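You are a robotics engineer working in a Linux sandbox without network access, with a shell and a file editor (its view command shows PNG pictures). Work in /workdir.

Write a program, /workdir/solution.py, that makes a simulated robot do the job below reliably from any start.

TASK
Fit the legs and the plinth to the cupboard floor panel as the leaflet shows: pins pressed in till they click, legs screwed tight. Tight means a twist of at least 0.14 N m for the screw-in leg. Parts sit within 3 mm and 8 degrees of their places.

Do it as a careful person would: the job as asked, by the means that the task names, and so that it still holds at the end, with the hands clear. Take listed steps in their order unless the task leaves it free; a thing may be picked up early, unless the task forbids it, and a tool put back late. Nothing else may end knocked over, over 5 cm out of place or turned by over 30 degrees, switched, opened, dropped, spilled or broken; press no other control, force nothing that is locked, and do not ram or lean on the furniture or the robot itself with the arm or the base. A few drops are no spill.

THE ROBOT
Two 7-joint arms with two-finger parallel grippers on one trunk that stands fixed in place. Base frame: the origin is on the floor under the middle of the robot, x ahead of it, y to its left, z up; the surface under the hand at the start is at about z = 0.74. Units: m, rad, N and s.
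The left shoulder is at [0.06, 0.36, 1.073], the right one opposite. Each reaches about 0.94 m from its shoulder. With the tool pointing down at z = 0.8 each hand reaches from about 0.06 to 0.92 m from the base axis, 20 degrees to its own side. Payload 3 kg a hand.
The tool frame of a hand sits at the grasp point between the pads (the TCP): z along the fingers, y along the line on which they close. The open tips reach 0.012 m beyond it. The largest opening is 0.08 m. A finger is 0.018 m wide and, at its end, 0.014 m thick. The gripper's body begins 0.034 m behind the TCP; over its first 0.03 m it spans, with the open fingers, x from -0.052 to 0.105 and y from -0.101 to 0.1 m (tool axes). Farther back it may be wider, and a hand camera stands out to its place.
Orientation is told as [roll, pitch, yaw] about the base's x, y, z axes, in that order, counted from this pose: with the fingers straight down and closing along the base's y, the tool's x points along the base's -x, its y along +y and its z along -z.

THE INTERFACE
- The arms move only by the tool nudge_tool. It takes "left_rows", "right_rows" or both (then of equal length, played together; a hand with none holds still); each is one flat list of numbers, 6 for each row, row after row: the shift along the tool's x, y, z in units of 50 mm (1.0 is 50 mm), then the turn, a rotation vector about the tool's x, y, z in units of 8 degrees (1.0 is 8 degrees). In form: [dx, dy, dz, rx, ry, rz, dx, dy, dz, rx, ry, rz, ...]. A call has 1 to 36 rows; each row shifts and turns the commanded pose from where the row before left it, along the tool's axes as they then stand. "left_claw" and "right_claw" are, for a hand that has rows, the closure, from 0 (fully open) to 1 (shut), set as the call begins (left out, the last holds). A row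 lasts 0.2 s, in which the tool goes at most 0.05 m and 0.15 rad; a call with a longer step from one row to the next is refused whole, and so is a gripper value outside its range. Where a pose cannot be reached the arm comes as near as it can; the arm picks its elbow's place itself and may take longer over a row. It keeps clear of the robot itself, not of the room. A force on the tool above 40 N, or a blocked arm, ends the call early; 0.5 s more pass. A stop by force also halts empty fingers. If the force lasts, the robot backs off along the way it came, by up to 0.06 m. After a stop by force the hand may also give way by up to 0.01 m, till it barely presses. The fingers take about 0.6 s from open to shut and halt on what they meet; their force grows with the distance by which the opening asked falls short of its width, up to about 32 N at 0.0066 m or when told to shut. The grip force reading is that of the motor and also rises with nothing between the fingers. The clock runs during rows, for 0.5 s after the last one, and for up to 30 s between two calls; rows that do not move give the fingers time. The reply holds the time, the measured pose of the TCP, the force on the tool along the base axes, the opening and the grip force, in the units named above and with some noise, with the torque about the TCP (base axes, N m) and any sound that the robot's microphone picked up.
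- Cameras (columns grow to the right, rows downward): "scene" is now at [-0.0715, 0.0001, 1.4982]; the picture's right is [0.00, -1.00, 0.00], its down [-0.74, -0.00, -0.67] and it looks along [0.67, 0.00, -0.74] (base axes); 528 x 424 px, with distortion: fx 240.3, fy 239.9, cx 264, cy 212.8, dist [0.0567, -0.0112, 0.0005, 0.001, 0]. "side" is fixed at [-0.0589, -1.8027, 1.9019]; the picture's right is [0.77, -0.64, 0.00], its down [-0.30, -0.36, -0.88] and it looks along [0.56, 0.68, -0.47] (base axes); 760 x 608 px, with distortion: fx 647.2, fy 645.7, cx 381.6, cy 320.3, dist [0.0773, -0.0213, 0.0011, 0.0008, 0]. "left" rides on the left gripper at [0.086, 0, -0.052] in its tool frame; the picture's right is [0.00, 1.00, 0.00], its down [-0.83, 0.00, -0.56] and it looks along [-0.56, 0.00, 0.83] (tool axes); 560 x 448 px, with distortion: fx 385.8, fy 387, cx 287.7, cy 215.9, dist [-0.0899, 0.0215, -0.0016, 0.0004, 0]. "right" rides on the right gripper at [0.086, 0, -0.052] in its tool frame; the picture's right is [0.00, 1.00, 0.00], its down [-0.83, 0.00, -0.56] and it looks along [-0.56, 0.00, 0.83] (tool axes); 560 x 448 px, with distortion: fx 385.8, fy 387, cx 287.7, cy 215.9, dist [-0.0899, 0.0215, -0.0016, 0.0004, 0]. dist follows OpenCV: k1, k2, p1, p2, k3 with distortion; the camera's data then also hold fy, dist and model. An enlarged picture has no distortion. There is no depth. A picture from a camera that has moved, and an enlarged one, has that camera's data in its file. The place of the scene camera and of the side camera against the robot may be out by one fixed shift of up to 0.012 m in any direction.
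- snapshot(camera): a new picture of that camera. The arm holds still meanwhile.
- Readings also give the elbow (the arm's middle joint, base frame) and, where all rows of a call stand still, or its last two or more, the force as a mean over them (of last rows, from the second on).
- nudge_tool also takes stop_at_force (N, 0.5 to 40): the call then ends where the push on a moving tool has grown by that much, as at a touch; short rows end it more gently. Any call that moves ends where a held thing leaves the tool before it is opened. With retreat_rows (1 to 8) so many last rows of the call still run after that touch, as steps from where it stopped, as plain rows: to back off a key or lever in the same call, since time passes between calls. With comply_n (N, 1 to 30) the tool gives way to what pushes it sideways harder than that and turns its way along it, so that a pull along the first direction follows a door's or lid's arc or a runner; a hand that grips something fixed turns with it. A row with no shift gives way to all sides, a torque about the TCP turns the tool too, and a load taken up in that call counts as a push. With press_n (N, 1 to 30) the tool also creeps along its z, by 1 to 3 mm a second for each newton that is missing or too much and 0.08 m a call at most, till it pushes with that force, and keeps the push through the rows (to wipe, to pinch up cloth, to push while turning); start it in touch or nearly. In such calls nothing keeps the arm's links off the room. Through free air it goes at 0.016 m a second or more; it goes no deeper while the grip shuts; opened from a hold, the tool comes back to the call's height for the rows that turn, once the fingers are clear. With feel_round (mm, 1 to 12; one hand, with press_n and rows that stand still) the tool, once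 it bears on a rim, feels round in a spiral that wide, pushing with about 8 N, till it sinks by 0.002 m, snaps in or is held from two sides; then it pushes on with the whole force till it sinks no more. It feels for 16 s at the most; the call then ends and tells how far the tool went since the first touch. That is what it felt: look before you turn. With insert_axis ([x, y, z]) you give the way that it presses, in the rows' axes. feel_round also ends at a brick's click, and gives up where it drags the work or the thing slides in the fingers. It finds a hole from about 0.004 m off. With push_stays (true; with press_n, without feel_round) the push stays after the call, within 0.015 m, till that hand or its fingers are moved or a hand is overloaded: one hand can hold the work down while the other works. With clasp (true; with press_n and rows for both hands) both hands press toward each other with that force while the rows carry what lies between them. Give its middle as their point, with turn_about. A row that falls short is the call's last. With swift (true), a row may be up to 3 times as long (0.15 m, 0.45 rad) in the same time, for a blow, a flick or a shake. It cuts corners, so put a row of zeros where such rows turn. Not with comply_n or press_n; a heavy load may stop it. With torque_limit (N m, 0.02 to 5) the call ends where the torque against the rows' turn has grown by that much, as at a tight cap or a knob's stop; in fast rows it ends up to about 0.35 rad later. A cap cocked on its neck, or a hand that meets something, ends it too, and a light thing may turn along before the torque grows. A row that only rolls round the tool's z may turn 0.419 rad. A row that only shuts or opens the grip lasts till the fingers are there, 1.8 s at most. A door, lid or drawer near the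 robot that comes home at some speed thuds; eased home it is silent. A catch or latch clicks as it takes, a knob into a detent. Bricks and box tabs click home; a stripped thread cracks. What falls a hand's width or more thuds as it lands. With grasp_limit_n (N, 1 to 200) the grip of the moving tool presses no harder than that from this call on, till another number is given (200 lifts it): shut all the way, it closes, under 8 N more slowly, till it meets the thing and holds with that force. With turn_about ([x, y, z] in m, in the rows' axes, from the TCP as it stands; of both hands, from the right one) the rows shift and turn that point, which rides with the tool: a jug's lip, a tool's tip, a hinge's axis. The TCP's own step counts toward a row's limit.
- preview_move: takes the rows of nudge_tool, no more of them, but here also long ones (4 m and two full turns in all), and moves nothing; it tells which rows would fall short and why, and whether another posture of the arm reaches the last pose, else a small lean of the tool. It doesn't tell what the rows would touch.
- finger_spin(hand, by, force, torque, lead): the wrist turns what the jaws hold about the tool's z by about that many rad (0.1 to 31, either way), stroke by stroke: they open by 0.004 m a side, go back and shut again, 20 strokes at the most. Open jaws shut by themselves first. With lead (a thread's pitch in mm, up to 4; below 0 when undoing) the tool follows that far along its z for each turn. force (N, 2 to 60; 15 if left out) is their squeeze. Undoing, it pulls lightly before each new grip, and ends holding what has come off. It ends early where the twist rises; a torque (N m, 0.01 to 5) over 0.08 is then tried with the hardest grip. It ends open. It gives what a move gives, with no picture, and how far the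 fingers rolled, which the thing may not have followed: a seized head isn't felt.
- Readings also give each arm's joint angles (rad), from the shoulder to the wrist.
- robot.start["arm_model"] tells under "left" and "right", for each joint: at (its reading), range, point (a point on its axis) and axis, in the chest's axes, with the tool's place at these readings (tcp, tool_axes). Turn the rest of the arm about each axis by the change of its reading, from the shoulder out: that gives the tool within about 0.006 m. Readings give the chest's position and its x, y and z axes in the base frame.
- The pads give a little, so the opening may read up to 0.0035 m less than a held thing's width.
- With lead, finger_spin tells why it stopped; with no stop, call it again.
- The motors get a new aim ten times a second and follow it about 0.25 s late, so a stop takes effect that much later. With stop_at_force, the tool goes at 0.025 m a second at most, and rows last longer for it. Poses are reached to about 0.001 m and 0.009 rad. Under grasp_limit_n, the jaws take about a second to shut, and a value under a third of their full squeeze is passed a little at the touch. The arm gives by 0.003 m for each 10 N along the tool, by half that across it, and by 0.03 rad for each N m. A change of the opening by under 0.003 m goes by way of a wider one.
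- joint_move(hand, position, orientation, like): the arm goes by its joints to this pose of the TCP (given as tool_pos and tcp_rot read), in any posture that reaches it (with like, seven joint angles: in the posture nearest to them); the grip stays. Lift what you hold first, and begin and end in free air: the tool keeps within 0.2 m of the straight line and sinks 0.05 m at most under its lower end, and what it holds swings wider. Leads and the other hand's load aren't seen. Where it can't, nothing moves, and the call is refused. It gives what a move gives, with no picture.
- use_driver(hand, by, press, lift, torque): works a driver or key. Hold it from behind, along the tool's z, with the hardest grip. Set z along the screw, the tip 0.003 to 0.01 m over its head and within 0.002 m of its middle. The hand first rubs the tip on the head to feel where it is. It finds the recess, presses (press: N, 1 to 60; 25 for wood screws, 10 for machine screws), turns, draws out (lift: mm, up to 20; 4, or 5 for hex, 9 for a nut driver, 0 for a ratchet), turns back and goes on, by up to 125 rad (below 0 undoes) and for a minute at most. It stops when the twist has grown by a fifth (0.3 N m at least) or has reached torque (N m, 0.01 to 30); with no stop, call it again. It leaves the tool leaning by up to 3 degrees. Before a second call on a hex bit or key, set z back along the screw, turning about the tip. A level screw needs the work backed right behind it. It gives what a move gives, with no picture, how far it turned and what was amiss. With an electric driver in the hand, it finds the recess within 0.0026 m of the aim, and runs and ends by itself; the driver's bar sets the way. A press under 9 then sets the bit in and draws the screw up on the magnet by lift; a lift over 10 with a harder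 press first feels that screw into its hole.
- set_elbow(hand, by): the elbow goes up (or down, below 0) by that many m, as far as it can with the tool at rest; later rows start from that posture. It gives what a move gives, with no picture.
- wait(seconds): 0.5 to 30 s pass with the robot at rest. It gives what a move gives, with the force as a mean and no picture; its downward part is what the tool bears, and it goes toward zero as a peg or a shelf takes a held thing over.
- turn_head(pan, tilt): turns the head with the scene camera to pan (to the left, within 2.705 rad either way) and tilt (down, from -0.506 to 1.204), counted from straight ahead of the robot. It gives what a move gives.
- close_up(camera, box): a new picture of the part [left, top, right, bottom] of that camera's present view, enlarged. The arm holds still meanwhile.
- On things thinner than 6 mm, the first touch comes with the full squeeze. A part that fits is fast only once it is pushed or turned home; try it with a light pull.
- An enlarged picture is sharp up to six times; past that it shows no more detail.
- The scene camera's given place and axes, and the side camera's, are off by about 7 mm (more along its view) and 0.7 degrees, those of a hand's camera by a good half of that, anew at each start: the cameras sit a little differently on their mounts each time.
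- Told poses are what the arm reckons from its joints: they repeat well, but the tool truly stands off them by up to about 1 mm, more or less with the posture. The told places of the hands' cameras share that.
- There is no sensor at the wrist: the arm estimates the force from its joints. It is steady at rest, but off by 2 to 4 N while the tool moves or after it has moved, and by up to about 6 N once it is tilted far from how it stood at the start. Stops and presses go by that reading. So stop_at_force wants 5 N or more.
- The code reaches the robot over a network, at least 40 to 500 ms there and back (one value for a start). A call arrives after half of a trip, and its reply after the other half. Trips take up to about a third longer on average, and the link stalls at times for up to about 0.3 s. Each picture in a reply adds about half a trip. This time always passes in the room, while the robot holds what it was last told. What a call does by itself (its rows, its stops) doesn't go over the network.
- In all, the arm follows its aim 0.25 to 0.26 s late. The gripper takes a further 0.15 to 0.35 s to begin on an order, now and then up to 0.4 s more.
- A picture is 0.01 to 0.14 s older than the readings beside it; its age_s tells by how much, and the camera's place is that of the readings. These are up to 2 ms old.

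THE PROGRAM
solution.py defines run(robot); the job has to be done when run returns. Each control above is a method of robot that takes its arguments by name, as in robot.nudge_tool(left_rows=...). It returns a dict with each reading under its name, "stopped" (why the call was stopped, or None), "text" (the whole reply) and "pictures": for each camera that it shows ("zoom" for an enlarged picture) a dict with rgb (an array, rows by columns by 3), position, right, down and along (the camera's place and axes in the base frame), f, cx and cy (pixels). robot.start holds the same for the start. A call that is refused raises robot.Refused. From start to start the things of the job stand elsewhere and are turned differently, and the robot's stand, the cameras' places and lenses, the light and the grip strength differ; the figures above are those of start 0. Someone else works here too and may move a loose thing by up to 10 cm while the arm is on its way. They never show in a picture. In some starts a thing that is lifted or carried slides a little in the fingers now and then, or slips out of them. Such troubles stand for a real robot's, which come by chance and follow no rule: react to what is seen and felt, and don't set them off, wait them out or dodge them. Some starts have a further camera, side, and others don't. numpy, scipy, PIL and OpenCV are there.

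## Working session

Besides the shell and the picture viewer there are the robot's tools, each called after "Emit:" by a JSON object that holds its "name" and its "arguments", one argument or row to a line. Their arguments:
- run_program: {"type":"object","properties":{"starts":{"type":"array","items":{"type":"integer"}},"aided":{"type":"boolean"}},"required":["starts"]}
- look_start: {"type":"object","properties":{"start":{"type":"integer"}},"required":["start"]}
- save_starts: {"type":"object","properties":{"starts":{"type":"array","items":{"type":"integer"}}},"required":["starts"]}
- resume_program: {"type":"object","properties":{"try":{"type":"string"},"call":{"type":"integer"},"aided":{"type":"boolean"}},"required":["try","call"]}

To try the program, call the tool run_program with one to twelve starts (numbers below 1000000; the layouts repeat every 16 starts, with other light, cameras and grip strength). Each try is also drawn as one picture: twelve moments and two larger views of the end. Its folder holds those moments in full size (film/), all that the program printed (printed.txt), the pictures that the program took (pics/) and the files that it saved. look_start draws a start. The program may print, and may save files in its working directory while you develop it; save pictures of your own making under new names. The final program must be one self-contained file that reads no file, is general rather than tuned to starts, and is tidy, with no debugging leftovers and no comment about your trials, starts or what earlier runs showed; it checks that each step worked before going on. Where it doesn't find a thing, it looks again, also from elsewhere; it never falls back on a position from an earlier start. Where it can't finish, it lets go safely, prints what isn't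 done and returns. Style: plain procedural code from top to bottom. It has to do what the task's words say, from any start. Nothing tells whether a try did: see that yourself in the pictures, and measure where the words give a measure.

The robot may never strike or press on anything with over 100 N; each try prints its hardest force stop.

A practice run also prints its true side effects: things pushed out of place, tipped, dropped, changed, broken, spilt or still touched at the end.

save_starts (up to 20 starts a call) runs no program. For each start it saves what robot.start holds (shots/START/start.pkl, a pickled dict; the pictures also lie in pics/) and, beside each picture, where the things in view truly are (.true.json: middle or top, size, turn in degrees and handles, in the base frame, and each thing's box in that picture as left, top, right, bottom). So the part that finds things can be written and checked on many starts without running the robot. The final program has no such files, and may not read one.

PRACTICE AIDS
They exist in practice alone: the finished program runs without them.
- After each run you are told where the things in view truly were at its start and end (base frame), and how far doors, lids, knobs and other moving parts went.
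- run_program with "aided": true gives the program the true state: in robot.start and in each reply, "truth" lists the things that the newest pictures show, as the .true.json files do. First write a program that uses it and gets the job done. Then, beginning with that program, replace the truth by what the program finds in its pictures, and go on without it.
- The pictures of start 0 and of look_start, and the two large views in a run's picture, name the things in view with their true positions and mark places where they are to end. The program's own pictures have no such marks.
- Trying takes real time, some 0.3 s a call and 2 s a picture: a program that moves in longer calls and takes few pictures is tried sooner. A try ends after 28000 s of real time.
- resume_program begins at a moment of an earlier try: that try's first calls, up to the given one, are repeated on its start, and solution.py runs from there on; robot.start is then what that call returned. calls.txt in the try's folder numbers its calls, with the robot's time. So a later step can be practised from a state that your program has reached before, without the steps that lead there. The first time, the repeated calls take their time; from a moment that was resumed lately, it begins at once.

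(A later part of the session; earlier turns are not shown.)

```bash
cd /workdir && cat src/k_plan.py && cat dev/extra.py dev/resume.txt
```

```text
# ---------------------------------------------------------------- grasps, and the choice of the next move

SLACK = 7 * MM
STANDOFF = 45 * MM
HINGE = pose([-8 * MM, 0, 88 * MM])
CARRYING_HEIGHT = 125 * MM
PINCH_GAP = 5 * MM
MIRROR = np.array([1, -1, 1])
FLIP = np.array([[1], [1], [-1], [1]])


def back(by):
    return pose([0, 0, -by])


def holds(kind, tool, width):
    """Whether both pads, and nothing else of the hand, meet the part, and the hand can get there."""
    skin = carry(inverse(tool), kind.skin)
    skin = skin[np.linalg.norm(skin, axis=1) < 0.12]
    pinched = skin[(abs(skin[:, 0]) < 8 * MM) & (abs(skin[:, 2] - 1.5 * MM) < 8.5 * MM), 1]
    if len(pinched) < 4 or min(pinched.max(), -pinched.min()) < width / 2 - 1.2 * MM:
        return False
    skin = skin[::3]
    return shape_gap(hand_shape(width), skin).min() > -0.8 * MM and \
        shape_gap(hand_shape(width + SLACK), np.vstack([skin + UP * k * 8 * MM for k in range(4)])).min() > 1.5 * MM


def grip(point, width, tilts, insets, cost, fitting, roll=0):
    """A way to hold a part: at a point, across a width (mm), with the tool tilted and rolled (degrees).

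    insets: how far the tool may stay short of the point (mm, the first is the best). fitting: up to which tilt the
    part can be fitted from this grip; None if it serves to pass the part to the other hand.
    """
    return [Record(at=pose(np.array(point) * MM), width=width * MM, cost=cost + 0.5 * rank, tilt=tilt,
                   tool=turn(1, tilt * DEG) @ DOWNWARD @ turn(2, roll * DEG) @ back(inset * MM),
                   fits=fitting is not None and abs(tilt) <= fitting,
                   passes=fitting is None and (roll > 0 or not 0 < tilt < 120))
            for tilt in tilts for rank, inset in enumerate(insets)]


def make_grasps(kind, grips):
    """A table of grasps, in rows of 36 azimuths, as poses of the tool in the part's frame.

    The plinth may also be tipped as the fingers close.
    """
    rows = []
    for g in sum(grips, []):
        tools = [g.at @ turn(2, azimuth) @ g.tool for azimuth in AZIMUTHS]
        valid = np.resize([holds(kind, T, g.width) for T in (tools[:1] if kind.round else tools)], 36)
        askew = min(abs(g.tilt) % 90, -abs(g.tilt) % 90) / (45 if kind is PLINTH else 20)
        unseen = 0.3 * (np.cos(AZIMUTHS - np.pi * (kind is SOCKET)) < 0.3) * (kind in (SOCKET, CLIP))
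        for tip in (0, -8, 8, -15, 15) if kind is PLINTH else (0,):
            edge = pose([-16 * MM * (tip < 0), 0, 0])
            costs = np.where(valid, g.cost + askew + unseen + abs(tip) / 5, np.inf)
            rows += [(T, edge @ turn(1, tip * DEG) @ inverse(edge) @ T, g.width, g.width + SLACK + abs(tip) * 3.6 * MM,
                      cost, g.fits, g.passes) for T, cost in zip(tools, costs) if valid.any()]
    names = ("tool", "approach", "width", "opening", "cost", "fits", "passes")
    return Record(**{name: np.array(column) for name, column in zip(names, zip(*rows))})


def grasp_tables():
    near, across = (0, 15, -15, 23, -23, 30, -30, 38, -38, 45, -45), (-105, -90, -75, 75, 90, 105)
    steep, below = near + (60, -60, 75, -75, 90, -90), range(120, 241, 15)
    around = steep + tuple(range(105, 256, 15))
    return {kind.name: make_grasps(kind, grips) for kind, grips in (
        (SOCKET, [grip((0, 0, 26), 38, steep, (2, 7), 0, 30), grip((0, 0, 2), 55.6, below, (4,), 1, None),
                  grip((0, 0, -3), 55.6, across, (2,), 1, None)]),
        (PIN, [grip((0, 0, 8), 13.9, around, (5.5, 8, 10, 11.5), 0, 30),
               grip((0, 0, -11), 7.6, around, (6.5, 8.5), 0.3, None),
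               grip((0, 0, -2.25), 27.5, (90, -90), (7, 8.5, 10), 2, -1, roll=90)]
         + [grip((0, 0, z), 13.9, across, (7, 9), 0.5, -1) for z in (3, -1, -4)]),
        (CLIP, [grip((0, 0, 6.6), 47.4, near, (7.5, 10, 12.5), 0, 30),
                grip((-36, 0, 6.6), 17.8, near, (7.5, 10, 12.5), 1, 30),
                grip((-11.4, 0, 6.6), 69.2, near, (7.5, 10, 12.5), 1.5, -1),
                grip((0, 0, 6.6), 13.2, (90, -90), (26,), 1, None, roll=90)]),
        (LEG, [grip((0, 0, 61.3), 54.6, steep, (0.7, 5), 0, 0), grip((0, 0, 22), 31.8, across, (2,), 0.5, None),
               grip((0, 0, -11), 25, below, (4, 8), 1, None)]),
        (PLINTH, [grip((-8, 0, 89), 16, range(-40, 41, 10), (0,), 0, 40)]))}


def make_room(world, without):
    """Height maps for planning, with a bit for each cell's owner: first all that is fixed, then each loose part."""
    others = [t for t in world.things if t is not without]
    loose, bare = [t for t in others if not t.fitted], Record(ground=np.full_like(world.ground, TABLE))
    fixed = heights_with(world, [t for t in others if t.fitted] + world.ghosts)
    margins = [(10 if t.kind is PLINTH else 2) * CELL for t in loose]
    layers = np.array([widened(fixed, CELL)] + [widened(heights_with(bare, [t]), m) for t, m in zip(loose, margins)])
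    heights = layers.max(axis=0)
    return Record(loose=loose, fixed=fixed, heights=heights, roomy=widened(heights, 3 * CELL),
                  owner=(1 << layers.argmax(axis=0)).astype(np.int32))


def crowding(room, points):
    """For each cloud of points: a cost for its closeness to things, and the bits of the loose parts in its way."""
    index, level = cells(points), points[..., 2] - 1.2 * MM
    met = np.bitwise_or.reduce(room.owner.take(index) * (room.heights.take(index) > level), axis=1)
    cost = (room.roomy.take(index) > level).any(axis=1) + 5 * (met & 1)
    return np.where((room.fixed.take(index) > level).any(axis=1), np.inf, cost), met >> 1


def hand_points(tools, openings):
    """The hand's surface at many poses, and a little way back from them."""
    tools = tools.astype(np.float32)
    parts = [(FINGER_CLOUD, 0.5), (FINGER_CLOUD * MIRROR, -0.5), (BODY_CLOUD, 0)]
    points = np.hstack([cloud.astype(np.float32) @ tools[:, :3, :3].transpose(0, 2, 1)
                        + (tools[:, :3, 3] + side * openings[:, None].astype(np.float32) * tools[:, :3, 1])[:, None]
                        for cloud, side in parts])
    return np.hstack([points, points[:, ::3] - np.float32(STANDOFF) * tools[:, None, :3, 2]])


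def pose_costs(world, room, tools, openings, wanted):
    """For each arm and each of the wanted tool poses: what it costs to stand there, and the loose parts in the way."""
    costs, blockers = np.full((2, len(tools)), np.inf), np.zeros((2, len(tools)), np.int32)
    lean = np.arccos(np.clip(-tools[:, 2, 2], -1, 1))
    chosen = np.flatnonzero(wanted & (lean < 62 * DEG))
    if len(chosen):
        cost, blockers[:, chosen] = crowding(room, hand_points(tools[chosen], openings[chosen]))
        chosen, cost = chosen[cost < np.inf], cost[cost < np.inf]
    for k, arm in enumerate(world.arms if len(chosen) else []):
        across = (2 * k - 1) * carry(arm.bench, tools[chosen, :3, 3])[:, 1]
        ease, forearm = postures(arm, tools[chosen])
        closeness, met = crowding(room, forearm - np.float32(8 * MM * UP))
        blockers[k, chosen] |= met
        costs[k, chosen] = np.where((ease > 0) & (across < 0.27), cost + closeness + 0.7 * lean[chosen]
                                    + 4 * np.maximum(0.25 - ease, 0) + 3 * np.maximum(across + 0.1, 0), np.inf)
    return costs, blockers


def named(room, bits):
    return [t for k, t in enumerate(room.loose) if bits >> k & 1]


def clearing_cost(room, bits):
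    return sum((7 if t.kind is PLINTH else 5) * (bits >> k & 1) for k, t in enumerate(room.loose))


def misgivings(world, tools):
    """A cost for tool poses that are like one at which a grasp or a fit has failed."""
    return sum(3.0 * (np.linalg.norm(tools[:, :3, 3] - T[:3, 3], axis=1) < 20 * MM)
               * (np.minimum(tools[:, :3, 2] @ T[:3, 2], abs(tools[:, :3, 1] @ T[:3, 1])) > np.cos(22 * DEG))
               for T in world.failed)


def goal_costs(world, room, kind, goal):
    """For each arm and grasp: the cost of fitting the part, the parts in the way, and the turn of a round part."""
    grasps = world.grasps[kind.name]
    usable = grasps.fits & (grasps.cost < np.inf)
    costs, blockers = pose_costs(world, room, goal @ grasps.tool, grasps.width + SLACK, usable)
    blockers = blockers | crowding(room, carry(goal, kind.skin[::3])[None])[1]
    if kind.thread:
        blockers[:] = np.bitwise_or.reduce(blockers[costs < np.inf])
    eyes = (goal @ grasps.tool @ world.arms[0].lens)[:, None, :3, 3]
    sight = goal[:3, 3] + np.linspace(0.15, 0.5, 8)[:, None] * (eyes - goal[:3, 3])
    unseen = (room.fixed.take(cells(sight)) > sight[..., 2]).any(axis=1) * (kind is PIN)
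    costs = costs + clearing_cost(room, blockers) + 2.5 * unseen + misgivings(world, goal @ grasps.tool)
    used = asked = np.tile(np.arange(len(grasps.cost)), (2, 1))
    if kind.round:
        used = (costs.reshape(2, -1, 36).argmin(axis=2) + asked[:, ::36]).repeat(36, axis=1)
    return Record(goal=goal, cost=np.take_along_axis(costs, used, axis=1), turn=(used - asked) * 10 * DEG,
                  blockers=np.take_along_axis(blockers, used, axis=1))


def headroom(stands):
    """The heights that parked parts must stay under: within the work area, and clear of the arms at these stands."""
    depths = np.where(footprint(WORK_AREA), np.float32(-1), np.float32(1))
    for arm, tool in stands:
        forearm = postures(arm, tool[None])[1][0]
        points = np.vstack([hand_points(tool[None], np.array([0.06]))[0], forearm - 10 * MM * UP])
        np.maximum.at(depths.reshape(-1), cells(points), -points[:, 2])
    return -widened(depths, 19 * MM)


def free_spots(world, room, kind, attitude):
    """Poses on a grid from which the part, taken about its middle in that attitude, would rest on something level."""
    level = np.where(HOLLOW | footprint(CLUTTER), np.float32(-1), world.ground)
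    skin = carry(attitude, kind.skin - kind.middle * [1, 1, 0])
    foot = skin[(skin[:, 2] < skin[:, 2].min() + 1 * MM) & (np.linalg.norm(skin[:, :2], axis=1) < 70 * MM)]
    spots = np.stack(np.meshgrid(np.arange(-160, 250, 20), np.arange(-340, 330, 20), 0), -1).reshape(-1, 3) * MM
    spots[:, 2] = level.take(cells(spots)) - skin[:, 2].min()
    poses = np.tile([turn(2, yaw) for yaw in AZIMUTHS[::3]], (len(spots), 1, 1))
    poses[:, :3, 3] = spots.repeat(12, axis=0)
    poses = poses[(poses[:, 2, 3] > -0.1) & (sunk(widened(-level, 8 * MM), poses * FLIP, thinned(foot, 30)) < 1.5 * MM)]
    return poses[sunk(widened(room.heights, 8 * MM), poses, thinned(skin, 150)) < 0.5 * MM]


def intrusion(clouds, place):
    """From 0 to 1: how far each cloud reaches into the room that a hand needs at a place; more, for a tall part."""
    berth = np.where(clouds[..., 2].max(axis=1) > 48 * MM, 115 * MM, 50 * MM)
    return np.maximum(1 - np.linalg.norm(clouds[..., :2] - place[:2], axis=2).min(axis=1) / berth, 0)


def parkings(world, room, thing, attitude, blocked):
    """Poses in which the part would rest in that attitude, out of the way of the blocked routes; the best first."""
    kind, poses = thing.kind, free_spots(world, room, thing.kind, attitude)
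    centred = attitude @ pose(-kind.middle * [1, 1, 0])
    edges = carry(centred, thinned(kind.edges, 150))
    poses = poses[sunk(-headroom([route.stands[0] for route in blocked]), poses * FLIP, edges) < 0]
    places = poses[:, :3, 3]
    clouds = carry(centred, thinned(kind.skin, 150)[::4]) @ poses[:, :3, :3].transpose(0, 2, 1) + places[:, None]
    needed = [np.array(at) * MM for at in SOCKET_HOLES + PIN_HOLES] + [centre_of(route.thing) for route in blocked]
    cost = 2 * np.linalg.norm(places - centre_of(thing), axis=1) + 30 * sum(intrusion(clouds, p) for p in needed)
    cost += 15 * (sunk(-headroom([route.stands[1] for route in blocked]), poses * FLIP, edges) > 0)
    cost += 2 * (kind is not PLINTH) * (solid_gap(SOCKET_RACK, places * [1, 1, 0] - 10 * MM * UP) < 0)
    cost += 20 * np.maximum(carry(world.arms[0].bench, places)[:, 0] - 0.73, 0)
    for other in map(centre_of, room.loose):
        cost += 4 * intrusion(clouds, other) + 2 * (np.linalg.norm(places[:, :2] - other[:2], axis=1) < 80 * MM)
    for tried in thing.spots if blocked else []:
        cost += 30 * (np.linalg.norm(places[:, :2] - tried[:2], axis=1) < 30 * MM)
    order = np.argsort(cost)
    best = np.r_[order[:240], order[240:1800:7]]
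    return Record(poses=pose(0.8 * MM * UP) @ poses[best] @ centred, cost=cost[best])


def spot_costs(world, room, spots, tool, width):
    """For each arm and spot, what it costs to hold the part there with that grasp."""
    count = len(spots.poses)
    costs, blockers = pose_costs(world, room, spots.poses @ tool, np.full(count, width + SLACK), np.ones(count, bool))
    return np.where(blockers, np.inf, costs)


def best_parking(world, room, spots, k, tool, width):
    """The cost and the pose of the best of the spots for that arm with that grasp."""
    costs = spots.cost + spot_costs(world, room, spots, tool, width)[k]
    return (costs.min(), spots.poses[costs.argmin()]) if (costs < np.inf).any() else (np.inf, None)


def hands_apart(first, first_width, second, second_width):
    """Whether one hand can take over from the other: the second comes in, shuts, and the first backs off."""
    between = [inverse(first @ back(a * MM)) @ second @ back(b * MM)
               for a, b in ((0, 0), (0, 12), (0, 35), (12, 0), (35, 0))]
    cloud = np.vstack([hand_cloud(second_width + 2 * SLACK), finger_cloud(second_width)])
    return all(shape_gap(hand_shape(first_width + slack), carry(T, cloud)).min() > 2.4 * MM
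               for T in between for slack in (0, 2 * SLACK))


def meeting_pose(world, room, left, right):
    """Where in the air the part is handed over, given the left and the right hand's grasps; or None."""
    across, down = unit(right[:3, 2] - left[:3, 2]), right[:3, 2] + left[:3, 2] + 0.01 * left[:3, 0]
    ahead = unit(np.cross(down, across))
    ways = [(height + 0.08 * (abs(roll) + abs(swing)), pose([-0.03, 0, height]) @ turn(0, swing) @ turn(1, roll)
             @ pose(axes=[ahead, across, np.cross(ahead, across)])) for height in (0.08, 0.13, 0.2)
            for roll in AZIMUTHS[::3] - np.pi for swing in (0, 0.4, -0.4)]
    poses = np.array([T for _, T in sorted(ways, key=lambda w: w[0])])
    good = np.ones(len(poses), bool)
    for arm, grasp in zip(world.arms, (left, right)):
        for tools in (poses @ grasp, poses @ grasp @ back(0.1)):
            good &= (ease_of(arm, tools, room.roomy) > 0.15) & (sunk(room.roomy, tools, hand_cloud(0.08)) < -15 * MM)
    return poses[good.argmax()] if good.any() else None


def cheapest(costs, count, per_row):
    """Arms and grasps with the lowest costs, no more than so many from one row of the table."""
    chosen = []
    for k, n in zip(*np.unravel_index(np.argsort(costs, axis=None), costs.shape)):
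        if costs[k, n] == np.inf or len(chosen) == count:
            break
        if sum(k == j and n // 36 == m // 36 for j, m in chosen) < per_row:
            chosen.append((k, n))
    return chosen


def settled(thing):
    """The part's pose for planning: a round part's frame is turned so that its y axis is level."""
    T = upright(thing.pose) if thing.pose[2, 2] > np.cos(2.5 * DEG) else thing.pose
    return T @ turn(2, np.arctan2(T[2, 1], T[2, 0]) if T[2, 2] < 0.9999 else -heading(T)) if thing.kind.round else T


def offer(plan, cost, k, n, target, goal=None, bits=0, meeting=None, second=None):
    """Note a route: arm k takes the part with grasp n and brings it to the target, or passes it to a second grasp."""
    if cost < np.inf:
        j, m = (k, n) if second is None else (1 - k, second)
        arms, grasps = plan.world.arms, plan.grasps
        stands = (arms[k], plan.start @ grasps.approach[n]), (arms[j], target @ grasps.tool[m])
        plan.found.append(Record(cost=cost, thing=plan.thing, start=plan.start, arm=arms[k], grasp=n, target=target,
                                 goal=goal, meeting=meeting, second=second, stands=stands, sliding=False,
                                 blockers=named(plan.room, plan.in_way[k, n] | bits)))
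        plan.limit = min(plan.limit, cost)


def cut_off(world, grasps, spots):
    """For each spot: whether the legs, once they stand, keep the hands from taking the part there."""
    legs = [Record(kind=kind, pose=goal, fitted=True) for kind, goals in GOALS if kind is LEG for goal in goals]
    room = make_room(Record(ground=world.ground, things=legs, ghosts=[]), None)
    return np.all([spot_costs(world, room, spots, grasps.approach[m], grasps.opening[m] - SLACK) == np.inf
                   for m in np.flatnonzero(grasps.cost < 2)], axis=(0, 1))


def offer_standing(plan, spots):
    """Routes onto a spot where the part stands, and can be taken again in a way that suits a goal."""
    world, room, grasps, picks = plan.world, plan.room, plan.grasps, plan.picks
    if plan.ends:
        fitting = grasps.cost + np.min([end.cost for end in plan.ends], axis=0)
        onward = [spot_costs(world, room, spots, grasps.tool[m], grasps.width[m])[k] + fitting[k, m]
                  for k in (0, 1) for m in np.argsort(fitting[k], kind="stable")[:36:12]]
        spots.cost += np.clip(np.min(onward, axis=0) - fitting.min(), 0, 9) if fitting.min() < np.inf else np.inf
    elif plan.thing.kind is PLINTH:
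        spots.cost += 40 * cut_off(world, grasps, spots)
    steep = -grasps.tool[:, 2, 2] > np.cos(62 * DEG)
    for k, n in cheapest(np.where(steep, picks + grasps.tool[:, 2, 2], np.inf), 6, 1):
        if picks[k, n] + 3 + plan.again < plan.limit:
            cost, spot = best_parking(world, room, spots, k, grasps.tool[n], grasps.width[n])
            offer(plan, picks[k, n] + 3 + plan.again + cost, k, n, spot)


def offer_passing(plan, spots):
    """Routes by way of the other hand, to a goal or else onto one of the spots."""
    world, room, grasps, picks = plan.world, plan.room, plan.grasps, plan.picks
    for k, n in cheapest(np.where(grasps.passes, picks, np.inf), 6, 2):
        if picks[k, n] + 4 + plan.rest_of_way >= plan.limit:
            continue
        fitting = np.min([end.cost[1 - k] for end in plan.ends] or [np.where(grasps.fits, 0, np.inf)], axis=0)
        m = next((m for _, m in cheapest((grasps.cost + fitting)[None], 110, 36)[::2]
                  if hands_apart(grasps.tool[n], grasps.width[n], grasps.tool[m], grasps.width[m])), None)
        meeting = None if m is None else meeting_pose(world, room, *grasps.tool[[m, n] if k else [n, m]])
        if meeting is None:
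            continue
        passed = picks[k, n] + 4 + grasps.cost[m]
        if plan.ends:
            end = min(plan.ends, key=lambda e: e.cost[1 - k, m])
            offer(plan, passed + end.cost[1 - k, m], k, n, end.goal @ turn(2, end.turn[1 - k, m]),
                  end.goal, end.blockers[1 - k, m], meeting, m)
        else:
            cost, spot = best_parking(world, room, spots, 1 - k, grasps.tool[m], grasps.width[m])
            offer(plan, passed + cost, k, n, spot, None, 0, meeting, m)


def offer_lying(plan, spots):
    """Routes onto a spot where the part lies as before, with room for a grasp from which it can be passed."""
    world, room, grasps, picks = plan.world, plan.room, plan.grasps, plan.picks
    m = np.where(grasps.passes, grasps.cost + 5 * (plan.start @ grasps.tool)[:, 2, 2], np.inf).argmin()
    onward = spot_costs(world, room, spots, grasps.tool[m] @ back(2 * MM), grasps.width[m])
    spots.cost += np.minimum(onward.min(axis=0), 9)
    for k, n in cheapest(picks, 4, 1):
        cost, spot = best_parking(world, room, spots, k, grasps.tool[n], grasps.width[n])
        offer(plan, picks[k, n] + 9 + plan.again + 5 * len(plan.thing.spots) + cost, k, n, spot)


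def routes(world, thing, goals, blocked, limit):
    """Ways, cheaper than the limit, that take the part to one of the goals or onto a spot from which it is easier."""
    kind, grasps, room, start = thing.kind, world.grasps[thing.kind.name], make_room(world, thing), settled(thing)
    picks, in_way = pose_costs(world, room, start @ grasps.approach, grasps.opening, grasps.cost < np.inf)
    picks = picks + grasps.cost + clearing_cost(room, in_way) + misgivings(world, start @ grasps.approach)
    ends = [goal_costs(world, room, kind, goal) for goal in goals]
    rest_of_way = min([end.cost.min() for end in ends], default=0)
    plan = Record(world=world, thing=thing, grasps=grasps, room=room, start=start, picks=picks, in_way=in_way,
                  ends=ends, rest_of_way=rest_of_way, again=4 * len(thing.spots) + rest_of_way, limit=limit, found=[])
    for end in ends:
        for k, n in cheapest(picks + end.cost, 1, 1):
            target = end.goal @ turn(2, end.turn[k, n])
            offer(plan, picks[k, n] + end.cost[k, n], k, n, target, end.goal, end.blockers[k, n])
    if picks.min() + 3 + rest_of_way < plan.limit:
        standing = parkings(world, room, thing, np.eye(4), blocked)
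        offer_standing(plan, standing)
        if start[2, 2] < 0.7 and kind is not PLINTH:
            offer_passing(plan, standing)
            if picks.min() + 9 + plan.again < plan.limit:
                offer_lying(plan, parkings(world, room, thing, pose(axes=start[:3, :3]), blocked))
    return plan.found


def slides(world, room, thing):
    """Shifts by which the part can slide: each with a cost, lower if it can be taken then, and the parts in the way."""
    grasps, start, found = world.grasps[thing.kind.name], settled(thing), []
    skin, solid = thinned(thing.kind.skin, 300), -widened(-room.fixed, 2 * CELL)
    for by in [length * turn(2, way)[:3, 0] for way in AZIMUTHS[::3] for length in (0.04, 0.08)]:
        path = np.array([shifted(start, share * by) for share in (0.25, 0.5, 0.75, 1)])
        depths = sunk(solid, path, skin)
        end = shifted(path[-1], depths[-1] * UP)
        if depths.max() < 3 * MM and solid_gap(WORK_AREA, carry(end, skin) * [1, 1, 0]).max() < 0:
            picks, in_way = pose_costs(world, room, end @ grasps.approach, grasps.opening, grasps.cost < np.inf)
            taking = min((picks + grasps.cost + clearing_cost(room, in_way)).min(), 25)
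            met = crowding(room, np.vstack([carry(T, skin) for T in path[1:]])[None])[1][0]
            found.append((taking - 200 * depths[-1] + 20 * np.linalg.norm(np.r_[by, end[:2, 3]]), by, met))
    return sorted(found, key=lambda slide: slide[0])


def fingertips_behind(thing, way):
    """Poses of the shut hand, leaning and turned in all ways, with its tips low behind the part."""
    skin, tools = carry(thing.pose, thing.kind.skin), []
    for axes in orientations(45, 22.5, 12) @ DOWNWARD[:3, :3]:
        tips = finger_cloud(0) @ axes.T
        level = skin[:, 2].min() + 0.25 * np.ptp(skin[:, 2]) - tips[:, 2].min()
        tips = tips[tips[:, 2] + level < skin[:, 2].max()]
        place = (centre_of(thing) - tips.mean(axis=0)) * [1, 1, 0] + level * UP
        place += way * ((skin @ way).min() - ((tips + place) @ way).max() - 6 * MM)
        tools += [pose(place + side * MM * np.cross(UP, way), axes) for side in (0, 6, -6)]
    return np.array(tools)


def sliding_routes(world, thing):
    """For a part that no hand can take: strokes of the fingertips that slide it to where there is more room."""
    room, found = make_room(world, thing), []
    alone = make_room(Record(ground=world.ground, things=[thing], ghosts=[]), None)
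    for cost, by, met in slides(world, room, thing):
        if cost > min([route.cost for route in found], default=np.inf):
            break
        tools = fingertips_behind(thing, unit(by))
        shut, blockers = np.zeros(len(tools)), met
        costs = np.where(crowding(alone, hand_points(tools, shut))[1], np.inf, cost + np.zeros((2, 1)))
        for share in (0, 0.4, 0.8, 1.15):
            more, bits = pose_costs(world, room, pose(share * by) @ tools, shut, costs.min(axis=0) < np.inf)
            costs, blockers = costs + more / 2, blockers | bits
        costs += clearing_cost(room, blockers) + np.resize([0, 1, 1], len(tools))
        for k, n in cheapest(costs, 1, 1):
            stands = [(world.arms[k], shifted(tools[n], share * by)) for share in (0, 1.15)]
            found.append(Record(cost=costs[k, n], thing=thing, target=shifted(thing.pose, by), stands=stands,
                                sliding=True, blockers=named(room, blockers[k, n])))
    return found


def fingertips_on(point, inward):
    """Poses of the shut hand, leaning and turned in all ways, in which just one corner of its tip is at a point."""
    tools, cloud = [], finger_cloud(0)[finger_cloud(0)[:, 2] > -12 * MM]
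    for axes in orientations(45, 15, 24) @ DOWNWARD[:3, :3]:
        depth = cloud @ axes.T @ inward
        foremost = cloud[depth > depth.max() - 1.2 * MM]
        if np.ptp(foremost, axis=0).max() < 7 * MM and foremost[:, 2].min() > 5 * MM:
            tools.append(pose(point - axes @ cloud[depth.argmax()], axes))
    return np.array(tools)


def raising_routes(world, thing, blocked):
    """For a plinth that has fallen over: the hands take it by its ends and swing it up about its foot."""
    room, alone = make_room(world, thing), make_room(Record(ground=world.ground, things=[], ghosts=[thing]), None)
    hinge = thing.pose @ HINGE
    up, left = hinge[:3, 2], hinge[:3, 1] * np.sign(hinge[1, 1])
    arc = [shifted(hinge, (HINGE[2, 3] + 25 * MM * s) * unit(up + s * (UP - up)) - HINGE[2, 3] * up)
           for s in np.linspace(0, 1, 7)]
    arc.append(shifted(arc[-1], (CARRYING_HEIGHT + HINGE[2, 3] - arc[-1][2, 3]) * UP))
    turned = swung(arc[-1], UP, unit(up + UP) if up[2] < 0.7 else UP)
    stands, cost, bits = [], 0, 0
    for k, outward in enumerate((left, -left)):
        tools = fingertips_on(hinge[:3, 3] + PLINTH.hi[1] * outward, -outward)
        shut, apart = np.zeros(len(tools)), pose(PINCH_GAP * outward) @ tools
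        costs, blockers = np.where(crowding(alone, hand_points(apart, shut))[0] < np.inf, 0, np.inf), 0
        for poses in [apart] + [T @ inverse(hinge) @ tools for T in arc[::2] + [turned]]:
            more, met = pose_costs(world, room, poses, shut, costs < np.inf)
            costs, blockers = costs + more[k] / 3, blockers | met[k]
        costs += clearing_cost(room, blockers) + misgivings(world, tools)
        stands.append((world.arms[k], tools[costs.argmin()]))
        cost, bits = cost + costs.min(), bits | blockers[costs.argmin()]
    return [Record(cost=cost, thing=thing, stands=stands, sliding=True, arc=arc, left=left, blocked=blocked,
                   blockers=named(room, bits))] if cost < np.inf else []


def standing_spot(world, thing, blocked):
    """Where both hands can stand the plinth that hangs between them; for want of a better place, right below."""
    room = make_room(world, thing)
    spots = parkings(world, room, thing, np.eye(4), blocked)
    costs = spots.cost + 40 * cut_off(world, world.grasps["plinth"], spots)
    costs += 6 * (1 - spots.poses[:, :3, 1] @ thing.pose[:3, 1])
    for k, arm in enumerate(world.arms):
        costs += spot_costs(world, room, spots, inverse(thing.pose) @ tool_of(arm), 0)[k]
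    if (costs < np.inf).any():
        return spots.poses[costs.argmin()]
    return shifted(thing.pose, sunk(room.heights, thing.pose[None], PLINTH.skin)[0] * UP)


def next_route(world, things, goals, blocked=()):
    """The cheapest move for one of these parts, or else the move that takes something out of its way."""
    found = []
    for thing in sorted(things, key=lambda t: -t.pose[2, 2]):
        found += routes(world, thing, goals, blocked, min([route.cost for route in found], default=np.inf))
    found = found or [route for t in things
                      for route in (raising_routes(world, t, blocked) if t.kind is PLINTH else sliding_routes(world, t))]
    best = min(found, key=lambda route: route.cost, default=None)
    if best and best.blockers:
        blocked = list(blocked) + [best]
        return next_route(world, [t for t in best.blockers if all(t is not r.thing for r in blocked)], [], blocked)
    return best


KINDS = (SOCKET, PIN, CLIP, LEG, PLINTH)
GOALS = [(SOCKET, [pose([x * MM, y * MM, 0.7 * MM]) @ turn(2, np.pi * (x > 0)) for x, y in SOCKET_HOLES]),
         (PIN, [pose([x * MM, y * MM, 4.7 * MM]) for x, y in PIN_HOLES]),
         (CLIP, [pose([x * MM, y * MM, 5.5 * MM]) for x, y in SOCKET_HOLES if x < 0]),
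         (LEG, [pose([x * MM, y * MM, 34.2 * MM]) for x, y in SOCKET_HOLES]),
         (PLINTH, [pose([-111.3 * MM, 0, 0])])]


T=pickle.load(open('/workdir/dev/fallen.pkl','rb'))[0]
t=Record(kind=PLINTH,pose=T,grade=0.8,fitted=False,spots=[]); world.things.append(t); world.ghosts=[]; world.trails=[]
assemble(world)
for arm in world.arms: withdraw(world, arm)
/workdir/runs/034_start76/dbg/state641.pkl
```

```bash
cd /workdir && ls runs | tail -5 && cat dev/trace.py && cat dev/lg.sh && cat src/i_move.py
```

```text
034_start81
034_start82
034_start85
035_start76
036_start76


# ================================================================ development tracing
import pickle, time, os, io, traceback
np.set_printoptions(precision=1, suppress=True, linewidth=220)
OUT = open('log.txt', 'w'); STATE = Record(calls=0, world=None, robot=None, t0=time.time(), pics=0, step=0, last=None)
os.makedirs('dbg', exist_ok=True)
def say(*a): print(*a, file=OUT, flush=True)
def P(T): return '(%.1f,%.1f,%.1f t%.1f y%.1f)' % (*(T[:3, 3] * 1000), angle_between(abs(T[2, 2]) * UP + T[:3, 2] * [1, 1, 0], UP) / DEG, heading(T) / DEG)
def D(A, B): return str(pose_step(inverse(A) @ B) / np.repeat([MM, DEG], 3))
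def JT(arm, r, hand):
    q = np.array(r[hand + '_joint angles']); u = solve_joints(arm, told_tool(r, hand)[None])[0][0]; f = forearms(arm, np.array([q, u]))
    return 'J%s low %.0f/%.0f' % (np.array2string(q, precision=2), *(f[..., 2].min(axis=1) * 1000))
class Proxy:
    def __init__(s, robot): s.r = robot; s.start = robot.start; s.Refused = robot.Refused
    def __getattr__(s, name):
        def call(**kw):
            r = getattr(s.r, name)(**kw); STATE.calls += 1; STATE.last = r
            if name == 'close_up': return r
            hand = kw.get('hand') or ('left' if 'left_rows' in kw else 'right')
            odd = [l[:200] for l in r['text'].split('\n') if l and not l.startswith(('left_', 'right_', 'chest', 'head ', 'time', 'truth', 'left joints', 'right joints'))]
            opts = {k.replace(hand + '_', ''): (len(v) // 6 if 'rows' in k else round(v, 2) if isinstance(v, float) else v) for k, v in kw.items() if k not in ('hand', 'insert_axis', 'turn_about')}
            w = STATE.world; arm = w and w.arms[hand == 'right']
            where = P(inverse(arm.bench) @ told_tool(r, hand)) if arm else ''
            say('    #%d %.0fs' % (STATE.calls, r['time']), hand[0], name[:6], ' '.join('%s=%s' % kv for kv in opts.items()), where, 'F', np.array(r[hand + '_wrist_force']), 'o%.1f' % (r[hand + '_opening'] * 1000), ' | '.join(odd), JT(arm, r, hand) if arm and (name != 'nudge_tool' and name != 'wait' or 'reach' in r['text'] or told_tool(r, hand)[2, 2] > -0.9) else '')
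            if 'left_rows' in kw and 'right_rows' in kw: say('       r', P(inverse(w.arms[1].bench) @ told_tool(r, 'right')), 'F', np.array(r['right_wrist_force']))
            return r
        return call
class Pk(pickle.Pickler):
    def persistent_id(s, o):
        if isinstance(o, Proxy): return 'robot'
        if isinstance(o, Record) and any(o is k for k in KINDS): return o.name
        for i, g in enumerate(g for _, gs in GOALS for g in gs):
            if o is g: return str(i)
        if isinstance(o, dict) and STATE.world and o is STATE.world.grasps: return 'grasps'
class Uk(pickle.Unpickler):
    def persistent_load(s, n): return [g for _, gs in GOALS for g in gs][int(n)] if n.isdigit() else STATE.robot if n == 'robot' else grasp_tables() if n == 'grasps' else {k.name: k for k in KINDS}[n]
def draw(v, items, name):
    im = (255 * (v.rgb[..., ::-1] / 255.) ** (1 / 1.4)).astype(np.uint8)
    for n, (shape, T) in enumerate(items):
        p, w = visible_edges(shape, (inverse(T) @ v.camera)[:3, 3])
        for u in project(v, carry(T, p)):
            if 0 <= u[0] < im.shape[1] - 2 and 0 <= u[1] < im.shape[0] - 2: im[int(u[1] + .5):int(u[1] + 2.5), int(u[0] + .5):int(u[0] + 2.5)] = [(0, 255, 255), (255, 0, 255)][n]
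    cv2.imwrite('dbg/%s.jpg' % name, im)
def wrap(name, before=None, after=None):
    f = globals()[name]
    def g(*a, **k):
        if before: before(*a, **k)
        r = f(*a, **k)
        if after: after(r, *a, **k)
        return r
    globals()[name] = g
def a_refit(r, world, thing, T, views, frame, spreads, *x):
    if thing.fitted and T is not thing.pose and mismatch(thing.kind, T, thing.pose)[1] > 0.01: return
    say('  refit', thing.kind.name, 'grade %.2f' % r[1], P(r[0]), 'moved', pose_step(inverse(frame) @ r[0] @ inverse(T) @ frame) / np.repeat([MM, DEG], 3))
    for i, v in list(enumerate(views))[-2:]:
        if not hasattr(v, 'tag'): v.tag = '%03d_%s%d' % (STATE.calls, thing.kind.name, i)
        if r[1] > getattr(v, 'best', -9) or thing is not v.arm.held: v.best = r[1]; draw(v, [(thing.kind, r[0])], v.tag)
    if r[1] < 0.6:
        with open('dbg/%03d_refit.pkl' % STATE.calls, 'wb') as f: Pk(f).dump((world, thing, T, [Record(**{**vars(v), 'tones': None}) for v in views], frame, spreads))
wrap('refit', None, a_refit)
def a_route(r, world, things, goals, spare=()):
    if len(spare): return
    if r is None: return say('ROUTE none', [(t.kind.name, P(t.pose)) for t in things])
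    if r.sliding: return say('ROUTE slide', r.thing.kind.name, P(r.thing.pose), r.stands[0][0].hand, P(r.stands[0][1]), '->', P(r.stands[1][1]), 'c%.1f' % r.cost, 'cpu %.0f' % time.process_time())
    G = world.grasps[r.thing.kind.name]
    say('ROUTE', r.thing.kind.name, P(r.thing.pose), r.arm.hand, 'c%.1f' % r.cost, 'tool', P(r.start @ G.approach[r.grasp]), 'mis%d w%d' % (angle_between(-G.tool[r.grasp][:3, 2], UP) / DEG, G.width[r.grasp] * 1000), 'HAND' * (r.meeting is not None), 'PARK' * (r.goal is None), '->', P(r.target), 'real %.0f cpu %.0f' % (time.time() - STATE.t0, time.process_time()))
wrap('next_route', None, a_route)
def b_adv(world, kind, goals):
    with open('dbg/state%03d.pkl' % STATE.calls, 'wb') as f: Pk(f).dump(world)
    say('STATE', STATE.calls)
wrap('advance', b_adv)
wrap('find_bench', lambda w: setattr(STATE, 'world', w))
wrap('calibrate', None, lambda r, arm, v: say('CAL', arm.hand, round(r, 2), pose_step(arm.mount) * 1000, P(arm.bench)))
wrap('take_stock', None, lambda r, w, *a: say('STOCK', r, ' '.join('%s%s%.2f' % (t.kind.name[:2], P(t.pose), t.grade) for t in w.things if not t.fitted and not hasattr(t, 'told') and not setattr(t, 'told', 1))))
wrap('forget', lambda w, t, *a, **k: say('FORGET', t.kind.name, P(t.pose)))
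wrap('measure_grip', None, lambda r, w, arm, *a, **k: say('  grip', pose_step(arm.grip @ DOWNWARD)[:3] * 1000, 'axis', arm.grip[:3, 2] * 100))
wrap('line_up', None, lambda r, w, arm, T: say('  lineup mouth', P(r[0]), 'seat', P(r[1])))
wrap('insert', None, lambda r, w, arm, T, a: say('INSERT', r))
wrap('press', None, lambda r, arm, *a, **k: arm.held and say('  held at', P(arm.held.pose)))
wrap('seated', None, lambda r, kind, T, goal: say('SEATED', r, kind.name, D(goal, T)))
wrap('unwind', lambda arm: say('UNWIND', arm.hand, arm.joints))
def a_screw(r, world, arm, target):
    say('SCREWED', r)
    if not r or not os.path.exists('/workdir/dev/twist') or hasattr(STATE, 'twisted'): return
    STATE.twisted = 1
    tq = lambda r: np.array(r[arm.hand + '_wrist_torque'])[2]
    stay(arm, 3, 0); r = take_readings(arm, arm.robot.wait(seconds=1)); say('TWIST before %.3f' % tq(r), P(tool_of(arm)))
    t0 = tq(r)
    for k in range(12):
        r = follow(arm, [arm.aim @ turn(2, 0.25 * DEG)] * 3); say('TWIST %d %.3f' % (k, tq(r) - t0), P(tool_of(arm)), 'aim', P(aim_of(arm)))
        if abs(tq(r) - t0) > 0.2: break
    stay(arm, 3, 0.07)
wrap('screw_tight', None, a_screw)
_init = Setback.__init__
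Setback.__init__ = lambda s, *a: (say('SETBACK', *a), Exception.__init__(s, *a))[1]
if os.path.exists('/workdir/dev/chaos'):
    RNG = np.random.default_rng(); STATE.drops = 0; _glide = glide; CH = eval(open('/workdir/dev/chaos').read())
    def glide(arm, stops, step=0.045, opening=None, **options):
        if arm.held and len(stops) > 2 and STATE.drops < CH['n'] and RNG.random() < CH[arm.held.kind.name]:
            path = reach_path(arm, [arm.bench @ T for T in stops], step); k = int(RNG.integers(1, len(path))); STATE.drops += 1
            follow(arm, path[:k]); say('CHAOS', arm.held.kind.name, P(arm.held.pose))
            follow(arm, (path[k:] + [path[-1]] * 3)[:3], claw=1 - (arm.width + 0.006) / 0.08); stay(arm, 1, 0)
        return _glide(arm, stops, step, opening, **options)
_run = run
def run(robot):
    STATE.robot = Proxy(robot)
    try:
        if 'arm_model' in robot.start and robot.start['time'] < 0.5: _run(STATE.robot)
        else:
            path = open('/workdir/dev/resume.txt').read().strip()
            STATE.world = world = Uk(open(path, 'rb')).load(); STATE.calls = int(path[-7:-4])
            vars(world).setdefault('ready', True); vars(world).setdefault('missed', []); vars(world).setdefault('ghosts', [])
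            if os.path.exists('/workdir/dev/extra.py'): exec(open('/workdir/dev/extra.py').read(), globals(), dict(world=world))
            else:
                assemble(world)
                for arm in world.arms: withdraw(world, arm)
    except Exception:
        say('CRASH', traceback.format_exc()); print('CRASH')
    say('END real %.0f cpu %.0f calls %d' % (time.time() - STATE.t0, time.process_time(), STATE.calls))
#!/bin/sh
# lg.sh run from to : log lines between two call numbers
awk -v a=$2 -v b=$3 '/^    #/{n=substr($1,2)+0} /^STATE/{n=$2+1} n>=a&&n<=b' /workdir/runs/$1/log.txt | sed -e 's/stops so far: [0-9]*, the hardest at [0-9]* N//; s/the [a-z]* tool went since the first touch/went/; s/nudge_ //; s/stop_at_force/saf/; s/stopped in row \([0-9]*\) ([a-z]* hand): the force on the tool changed.*/STOP row \1/; s/^    #/#/; s/  */ /g' | cut -c1-${4:-200}
# ---------------------------------------------------------------- moving about and looking (bench frame)

class Setback(Exception):
    """A step didn't work out; the things concerned have to be looked at again."""


def tool_of(arm):
    return inverse(arm.bench) @ arm.tool


def aim_of(arm):
    return inverse(arm.bench) @ arm.aim


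def slipped(arm):
    return arm.held and arm.opening < arm.width - 4 * MM


def drive(arm, path, opening, **options):
    reply = follow(arm, path, None if opening is None else 1 - opening / 0.08, **options)
    if slipped(arm):
        raise Setback("a %s has slipped out of the %s hand" % (arm.held.kind.name, arm.hand))
    return reply


def move(arm, stops, step=0.045, opening=None, **options):
    return drive(arm, reach_path(arm, [arm.bench @ T for T in stops], step), opening, **options)


def stay(arm, rows=1, opening=None, **options):
    return drive(arm, [arm.aim] * rows, opening, **options)


def correct_aim(arm):
    """At rest and without a load, the tool shows how far the reckoned aim has drifted."""
    distance, angle = pose_gap(arm.aim, arm.tool)
    share = 1 if distance > 1.5 * MM or angle > 0.015 else 0.4
    arm.aim = arm.aim @ step_pose(share * pose_step(inverse(arm.aim) @ arm.tool))


def glide(arm, stops, step=0.045, opening=None, **options):
    """A move through free air that ends at rest."""
    reply = move(arm, list(stops) + [stops[-1]], step, opening, **options)
    correct_aim(arm)
    if reply["stopped"]:
        raise Setback("the %s hand was stopped on its way: %s" % (arm.hand, reply["stopped"]))


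def settle(arm, target):
    """Go the last short way to a pose, and make up for what is left over."""
    for _ in range(4):
        glide(arm, [target], 0.02)
        distance, angle = pose_gap(tool_of(arm), target)
        if distance < 0.6 * MM and angle < 0.009:
            break


def forearms(arm, joints):
    """For many sets of joint angles: points on the underside of the forearm."""
    _, places, axes = forward(arm, joints)
    inward = -np.sign(arm.points[0, 1] * arm.axes[5, 1]) * axes[:, 5]
    centres = places[:, None, 4] + FOREARM @ np.stack([unit(places[:, 3] - places[:, 4]), inward], axis=1)
    return (carry(inverse(arm.bench), centres)[:, :, None] + BALL).reshape(len(joints), -1, 3).astype(np.float32)


def postures(arm, tools):
    """For many tool poses: how easy they are for the arm, and where its forearm is."""
    joints, ease = solve_joints(arm, arm.bench @ tools)
    return ease, forearms(arm, joints)


def ease_of(arm, tools, heights):
    """How easy these poses are for the arm; below 0 they are too hard, or the forearm would touch something."""
    ease, forearm = postures(arm, tools)
    return np.where((heights.take(cells(forearm)) > forearm[..., 2]).any(axis=1), -1, ease)


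def obstacles(world, arm, margin):
    """The heights that this hand has to clear: the parts, and the other hand if it holds one."""
    hands = [Record(kind=Record(skin=hand_cloud(a.opening)), pose=tool_of(a))
             for a in world.arms if a is not arm and a.held]
    heights = heights_with(world, [t for t in world.things if t is not arm.held] + world.ghosts + hands)
    return np.maximum(widened(np.where(world.ground > 20 * MM, np.float32(0), heights), margin), world.ground - margin)


def way_across(arm, target, heights, cloud):
    """The lowest clear way to a place over the target: straight, or else turning the hand over the panel."""
    here, ways = aim_of(arm), []
    for level in min(here[2, 3], target[2, 3]) + np.arange(0, 0.32, 0.025):
        ends = [shifted(T, UP * max(level - T[2, 3], 0)) for T in (here, target)]
        inward = [pose(np.r_[np.clip(T[:2, 3], [-0.3, -0.3], [0.09, 0.24]), T[2, 3]], T[:3, :3]) for T in ends]
        for between in ([], inward, [swung(T, UP, -UP) for T in inward]):
            stops = [ends[0], *between, ends[1]]
            path = reach_path(Record(**{**vars(arm), "aim": arm.bench @ ends[0]}), arm.bench @ np.array(stops), 0.02)
            path = inverse(arm.bench) @ np.array(path)
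            fault = max(sunk(heights, path, cloud).max() + 12 * MM, 0)
            ease = [-1] if fault else ease_of(arm, path, heights)
            if min(ease) > np.clip(min(ease[0], ease[-1]), -0.1, 0.1) - 0.08:
                return stops
            ways.append((fault - 10 * MM * min(ease), stops))
    return min(ways, key=lambda way: way[0])[1]


def wound_up(arm):
    """Whether the arm has drifted out of its usual posture, with the elbow swung out or a joint flipped over."""
    usual = solve_joints(arm, arm.tool[None])[0][0]
    elbows = forward(arm, np.array([usual, arm.joints]))[1][:, 3]
    flipped = abs(usual - arm.joints)[[0, 4]].max() > 1.5
    return flipped or np.linalg.norm(elbows[0] - elbows[1]) > (0.2 if arm.held else 0.1)


def unwind(arm):
    """Bring the arm back into its usual posture, high over the bench."""
    glide(arm, [shifted(aim_of(arm), (0.34 - aim_of(arm)[2, 3]) * UP)])
    place = [0.58, 0.25 if arm.hand == "left" else -0.25, 1.12]
    usual = solve_joints(arm, (pose(place) @ DOWNWARD)[None])[0][0].tolist()
    try:
        take_readings(arm, arm.robot.joint_move(hand=arm.hand, position=place, orientation=[0, 0, 0], like=usual))
    except arm.robot.Refused:
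        take_readings(arm, arm.robot.set_elbow(hand=arm.hand, by=0.3))
    arm.aim = arm.tool


def travel(world, arm, target, opening=None):
    """Take the hand, with what it holds, up, across and down to a pose; the other hand makes room if it is empty."""
    for other in world.arms:
        if other is not arm and not other.resting and not other.held:
            rest(world, other)
    arm.resting = False
    cross(world, arm, target, opening)


def cross(world, arm, target, opening=None):
    """Go to a pose by a way that clears the known things, and a leg wherever it may have been put."""
    heights = np.maximum(obstacles(world, arm, 12 * MM), np.float32(65 * MM))
    cloud = hand_cloud(max(arm.opening, opening or 0))
    if arm.held:
        cloud = np.vstack([cloud, carry(arm.grip, arm.held.kind.skin[::5])])
    correct_aim(arm)
    for attempt in range(3):
        if attempt == 2 or wound_up(arm):
            unwind(arm)
        glide(arm, way_across(arm, target, heights, cloud) + [target], opening=opening)
        distance, angle = pose_gap(tool_of(arm), target)
        if distance < 4 * MM and angle < 0.04:
            return
    raise Setback("the %s hand doesn't reach its aim" % arm.hand)


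def rest(world, arm):
    """Put the hand away, high at its own side."""
    cross(world, arm, inverse(arm.bench) @ pose([0.35, 0.42 if arm.hand == "left" else -0.42, 1.05]) @ DOWNWARD)
    arm.resting = True


def picture(arm, place=None, size=None):
    """A picture from the hand's camera without distortion: the whole view, or a part of that size round a place."""
    rows, columns = arm.picture["rgb"].shape[:2]
    box = np.array([0, 0, columns, rows], float)
    if place is not None:
        q = carry(inverse(tool_of(arm) @ arm.lens @ arm.mount), place)
        half = box[2:] / 2 * np.clip(arm.picture["f"] * size / max(q[2], 0.03) / rows, 1 / 6, 1)
        middle = arm.picture["f"] * q[:2] / max(q[2], 0.03) + [arm.picture["cx"], arm.picture["cy"]]
        middle = np.clip(middle, half, box[2:] - half)
        box = np.r_[middle - half, middle + half]
    zoom = arm.robot.close_up(camera=arm.hand, box=[float(b) for b in box])["pictures"]["zoom"]
    note_tool(arm, told_camera(zoom) @ inverse(arm.lens))
    return make_view(arm, zoom)


def look(world, arms, place, distance, yaw, lean):
    """A whole view of a place, from as near to that side (yaw) and that lean from the vertical as an arm can."""
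    ways = [(abs(dy) + 2 * abs(dl), turn(2, yaw + dy) @ turn(1, 34 * DEG - lean - dl) @ DOWNWARD)
            for dy in np.arange(-12, 12) * 15 * DEG for dl in np.arange(-1, 4) * 9 * DEG]
    choices = []
    for arm in arms:
        tools = np.array([shifted(T, place - carry(T @ arm.lens, distance * UP)) for _, T in ways])
        heights = widened(obstacles(world, arm, 12 * MM), 10 * MM)
        sight = carry(arm.lens, np.linspace(0, 0.55 * distance, 12)[:, None] * UP)
        clear = sunk(heights, tools, np.vstack([hand_cloud(0.08), sight])) < -20 * MM
        good = clear & (ease_of(arm, tools, heights) > 0.12)
        choices += [(ways[i][0] + 0.5 * arm.resting, arm, tools[i]) for i in np.flatnonzero(good)]
    if not choices:
        return []
    _, arm, tool = min(choices, key=lambda c: c[0])
    travel(world, arm, tool, opening=0.08)
    return [picture(arm)]
```

```bash
cd /workdir && ls runs/036*; cat runs/036*/printed.txt | cut -c1-230 | head -120
```

```text
calls.txt
dbg
film
film.png
log.txt
pics
printed.txt
solution.py
Setback: the plinth had fallen over
```

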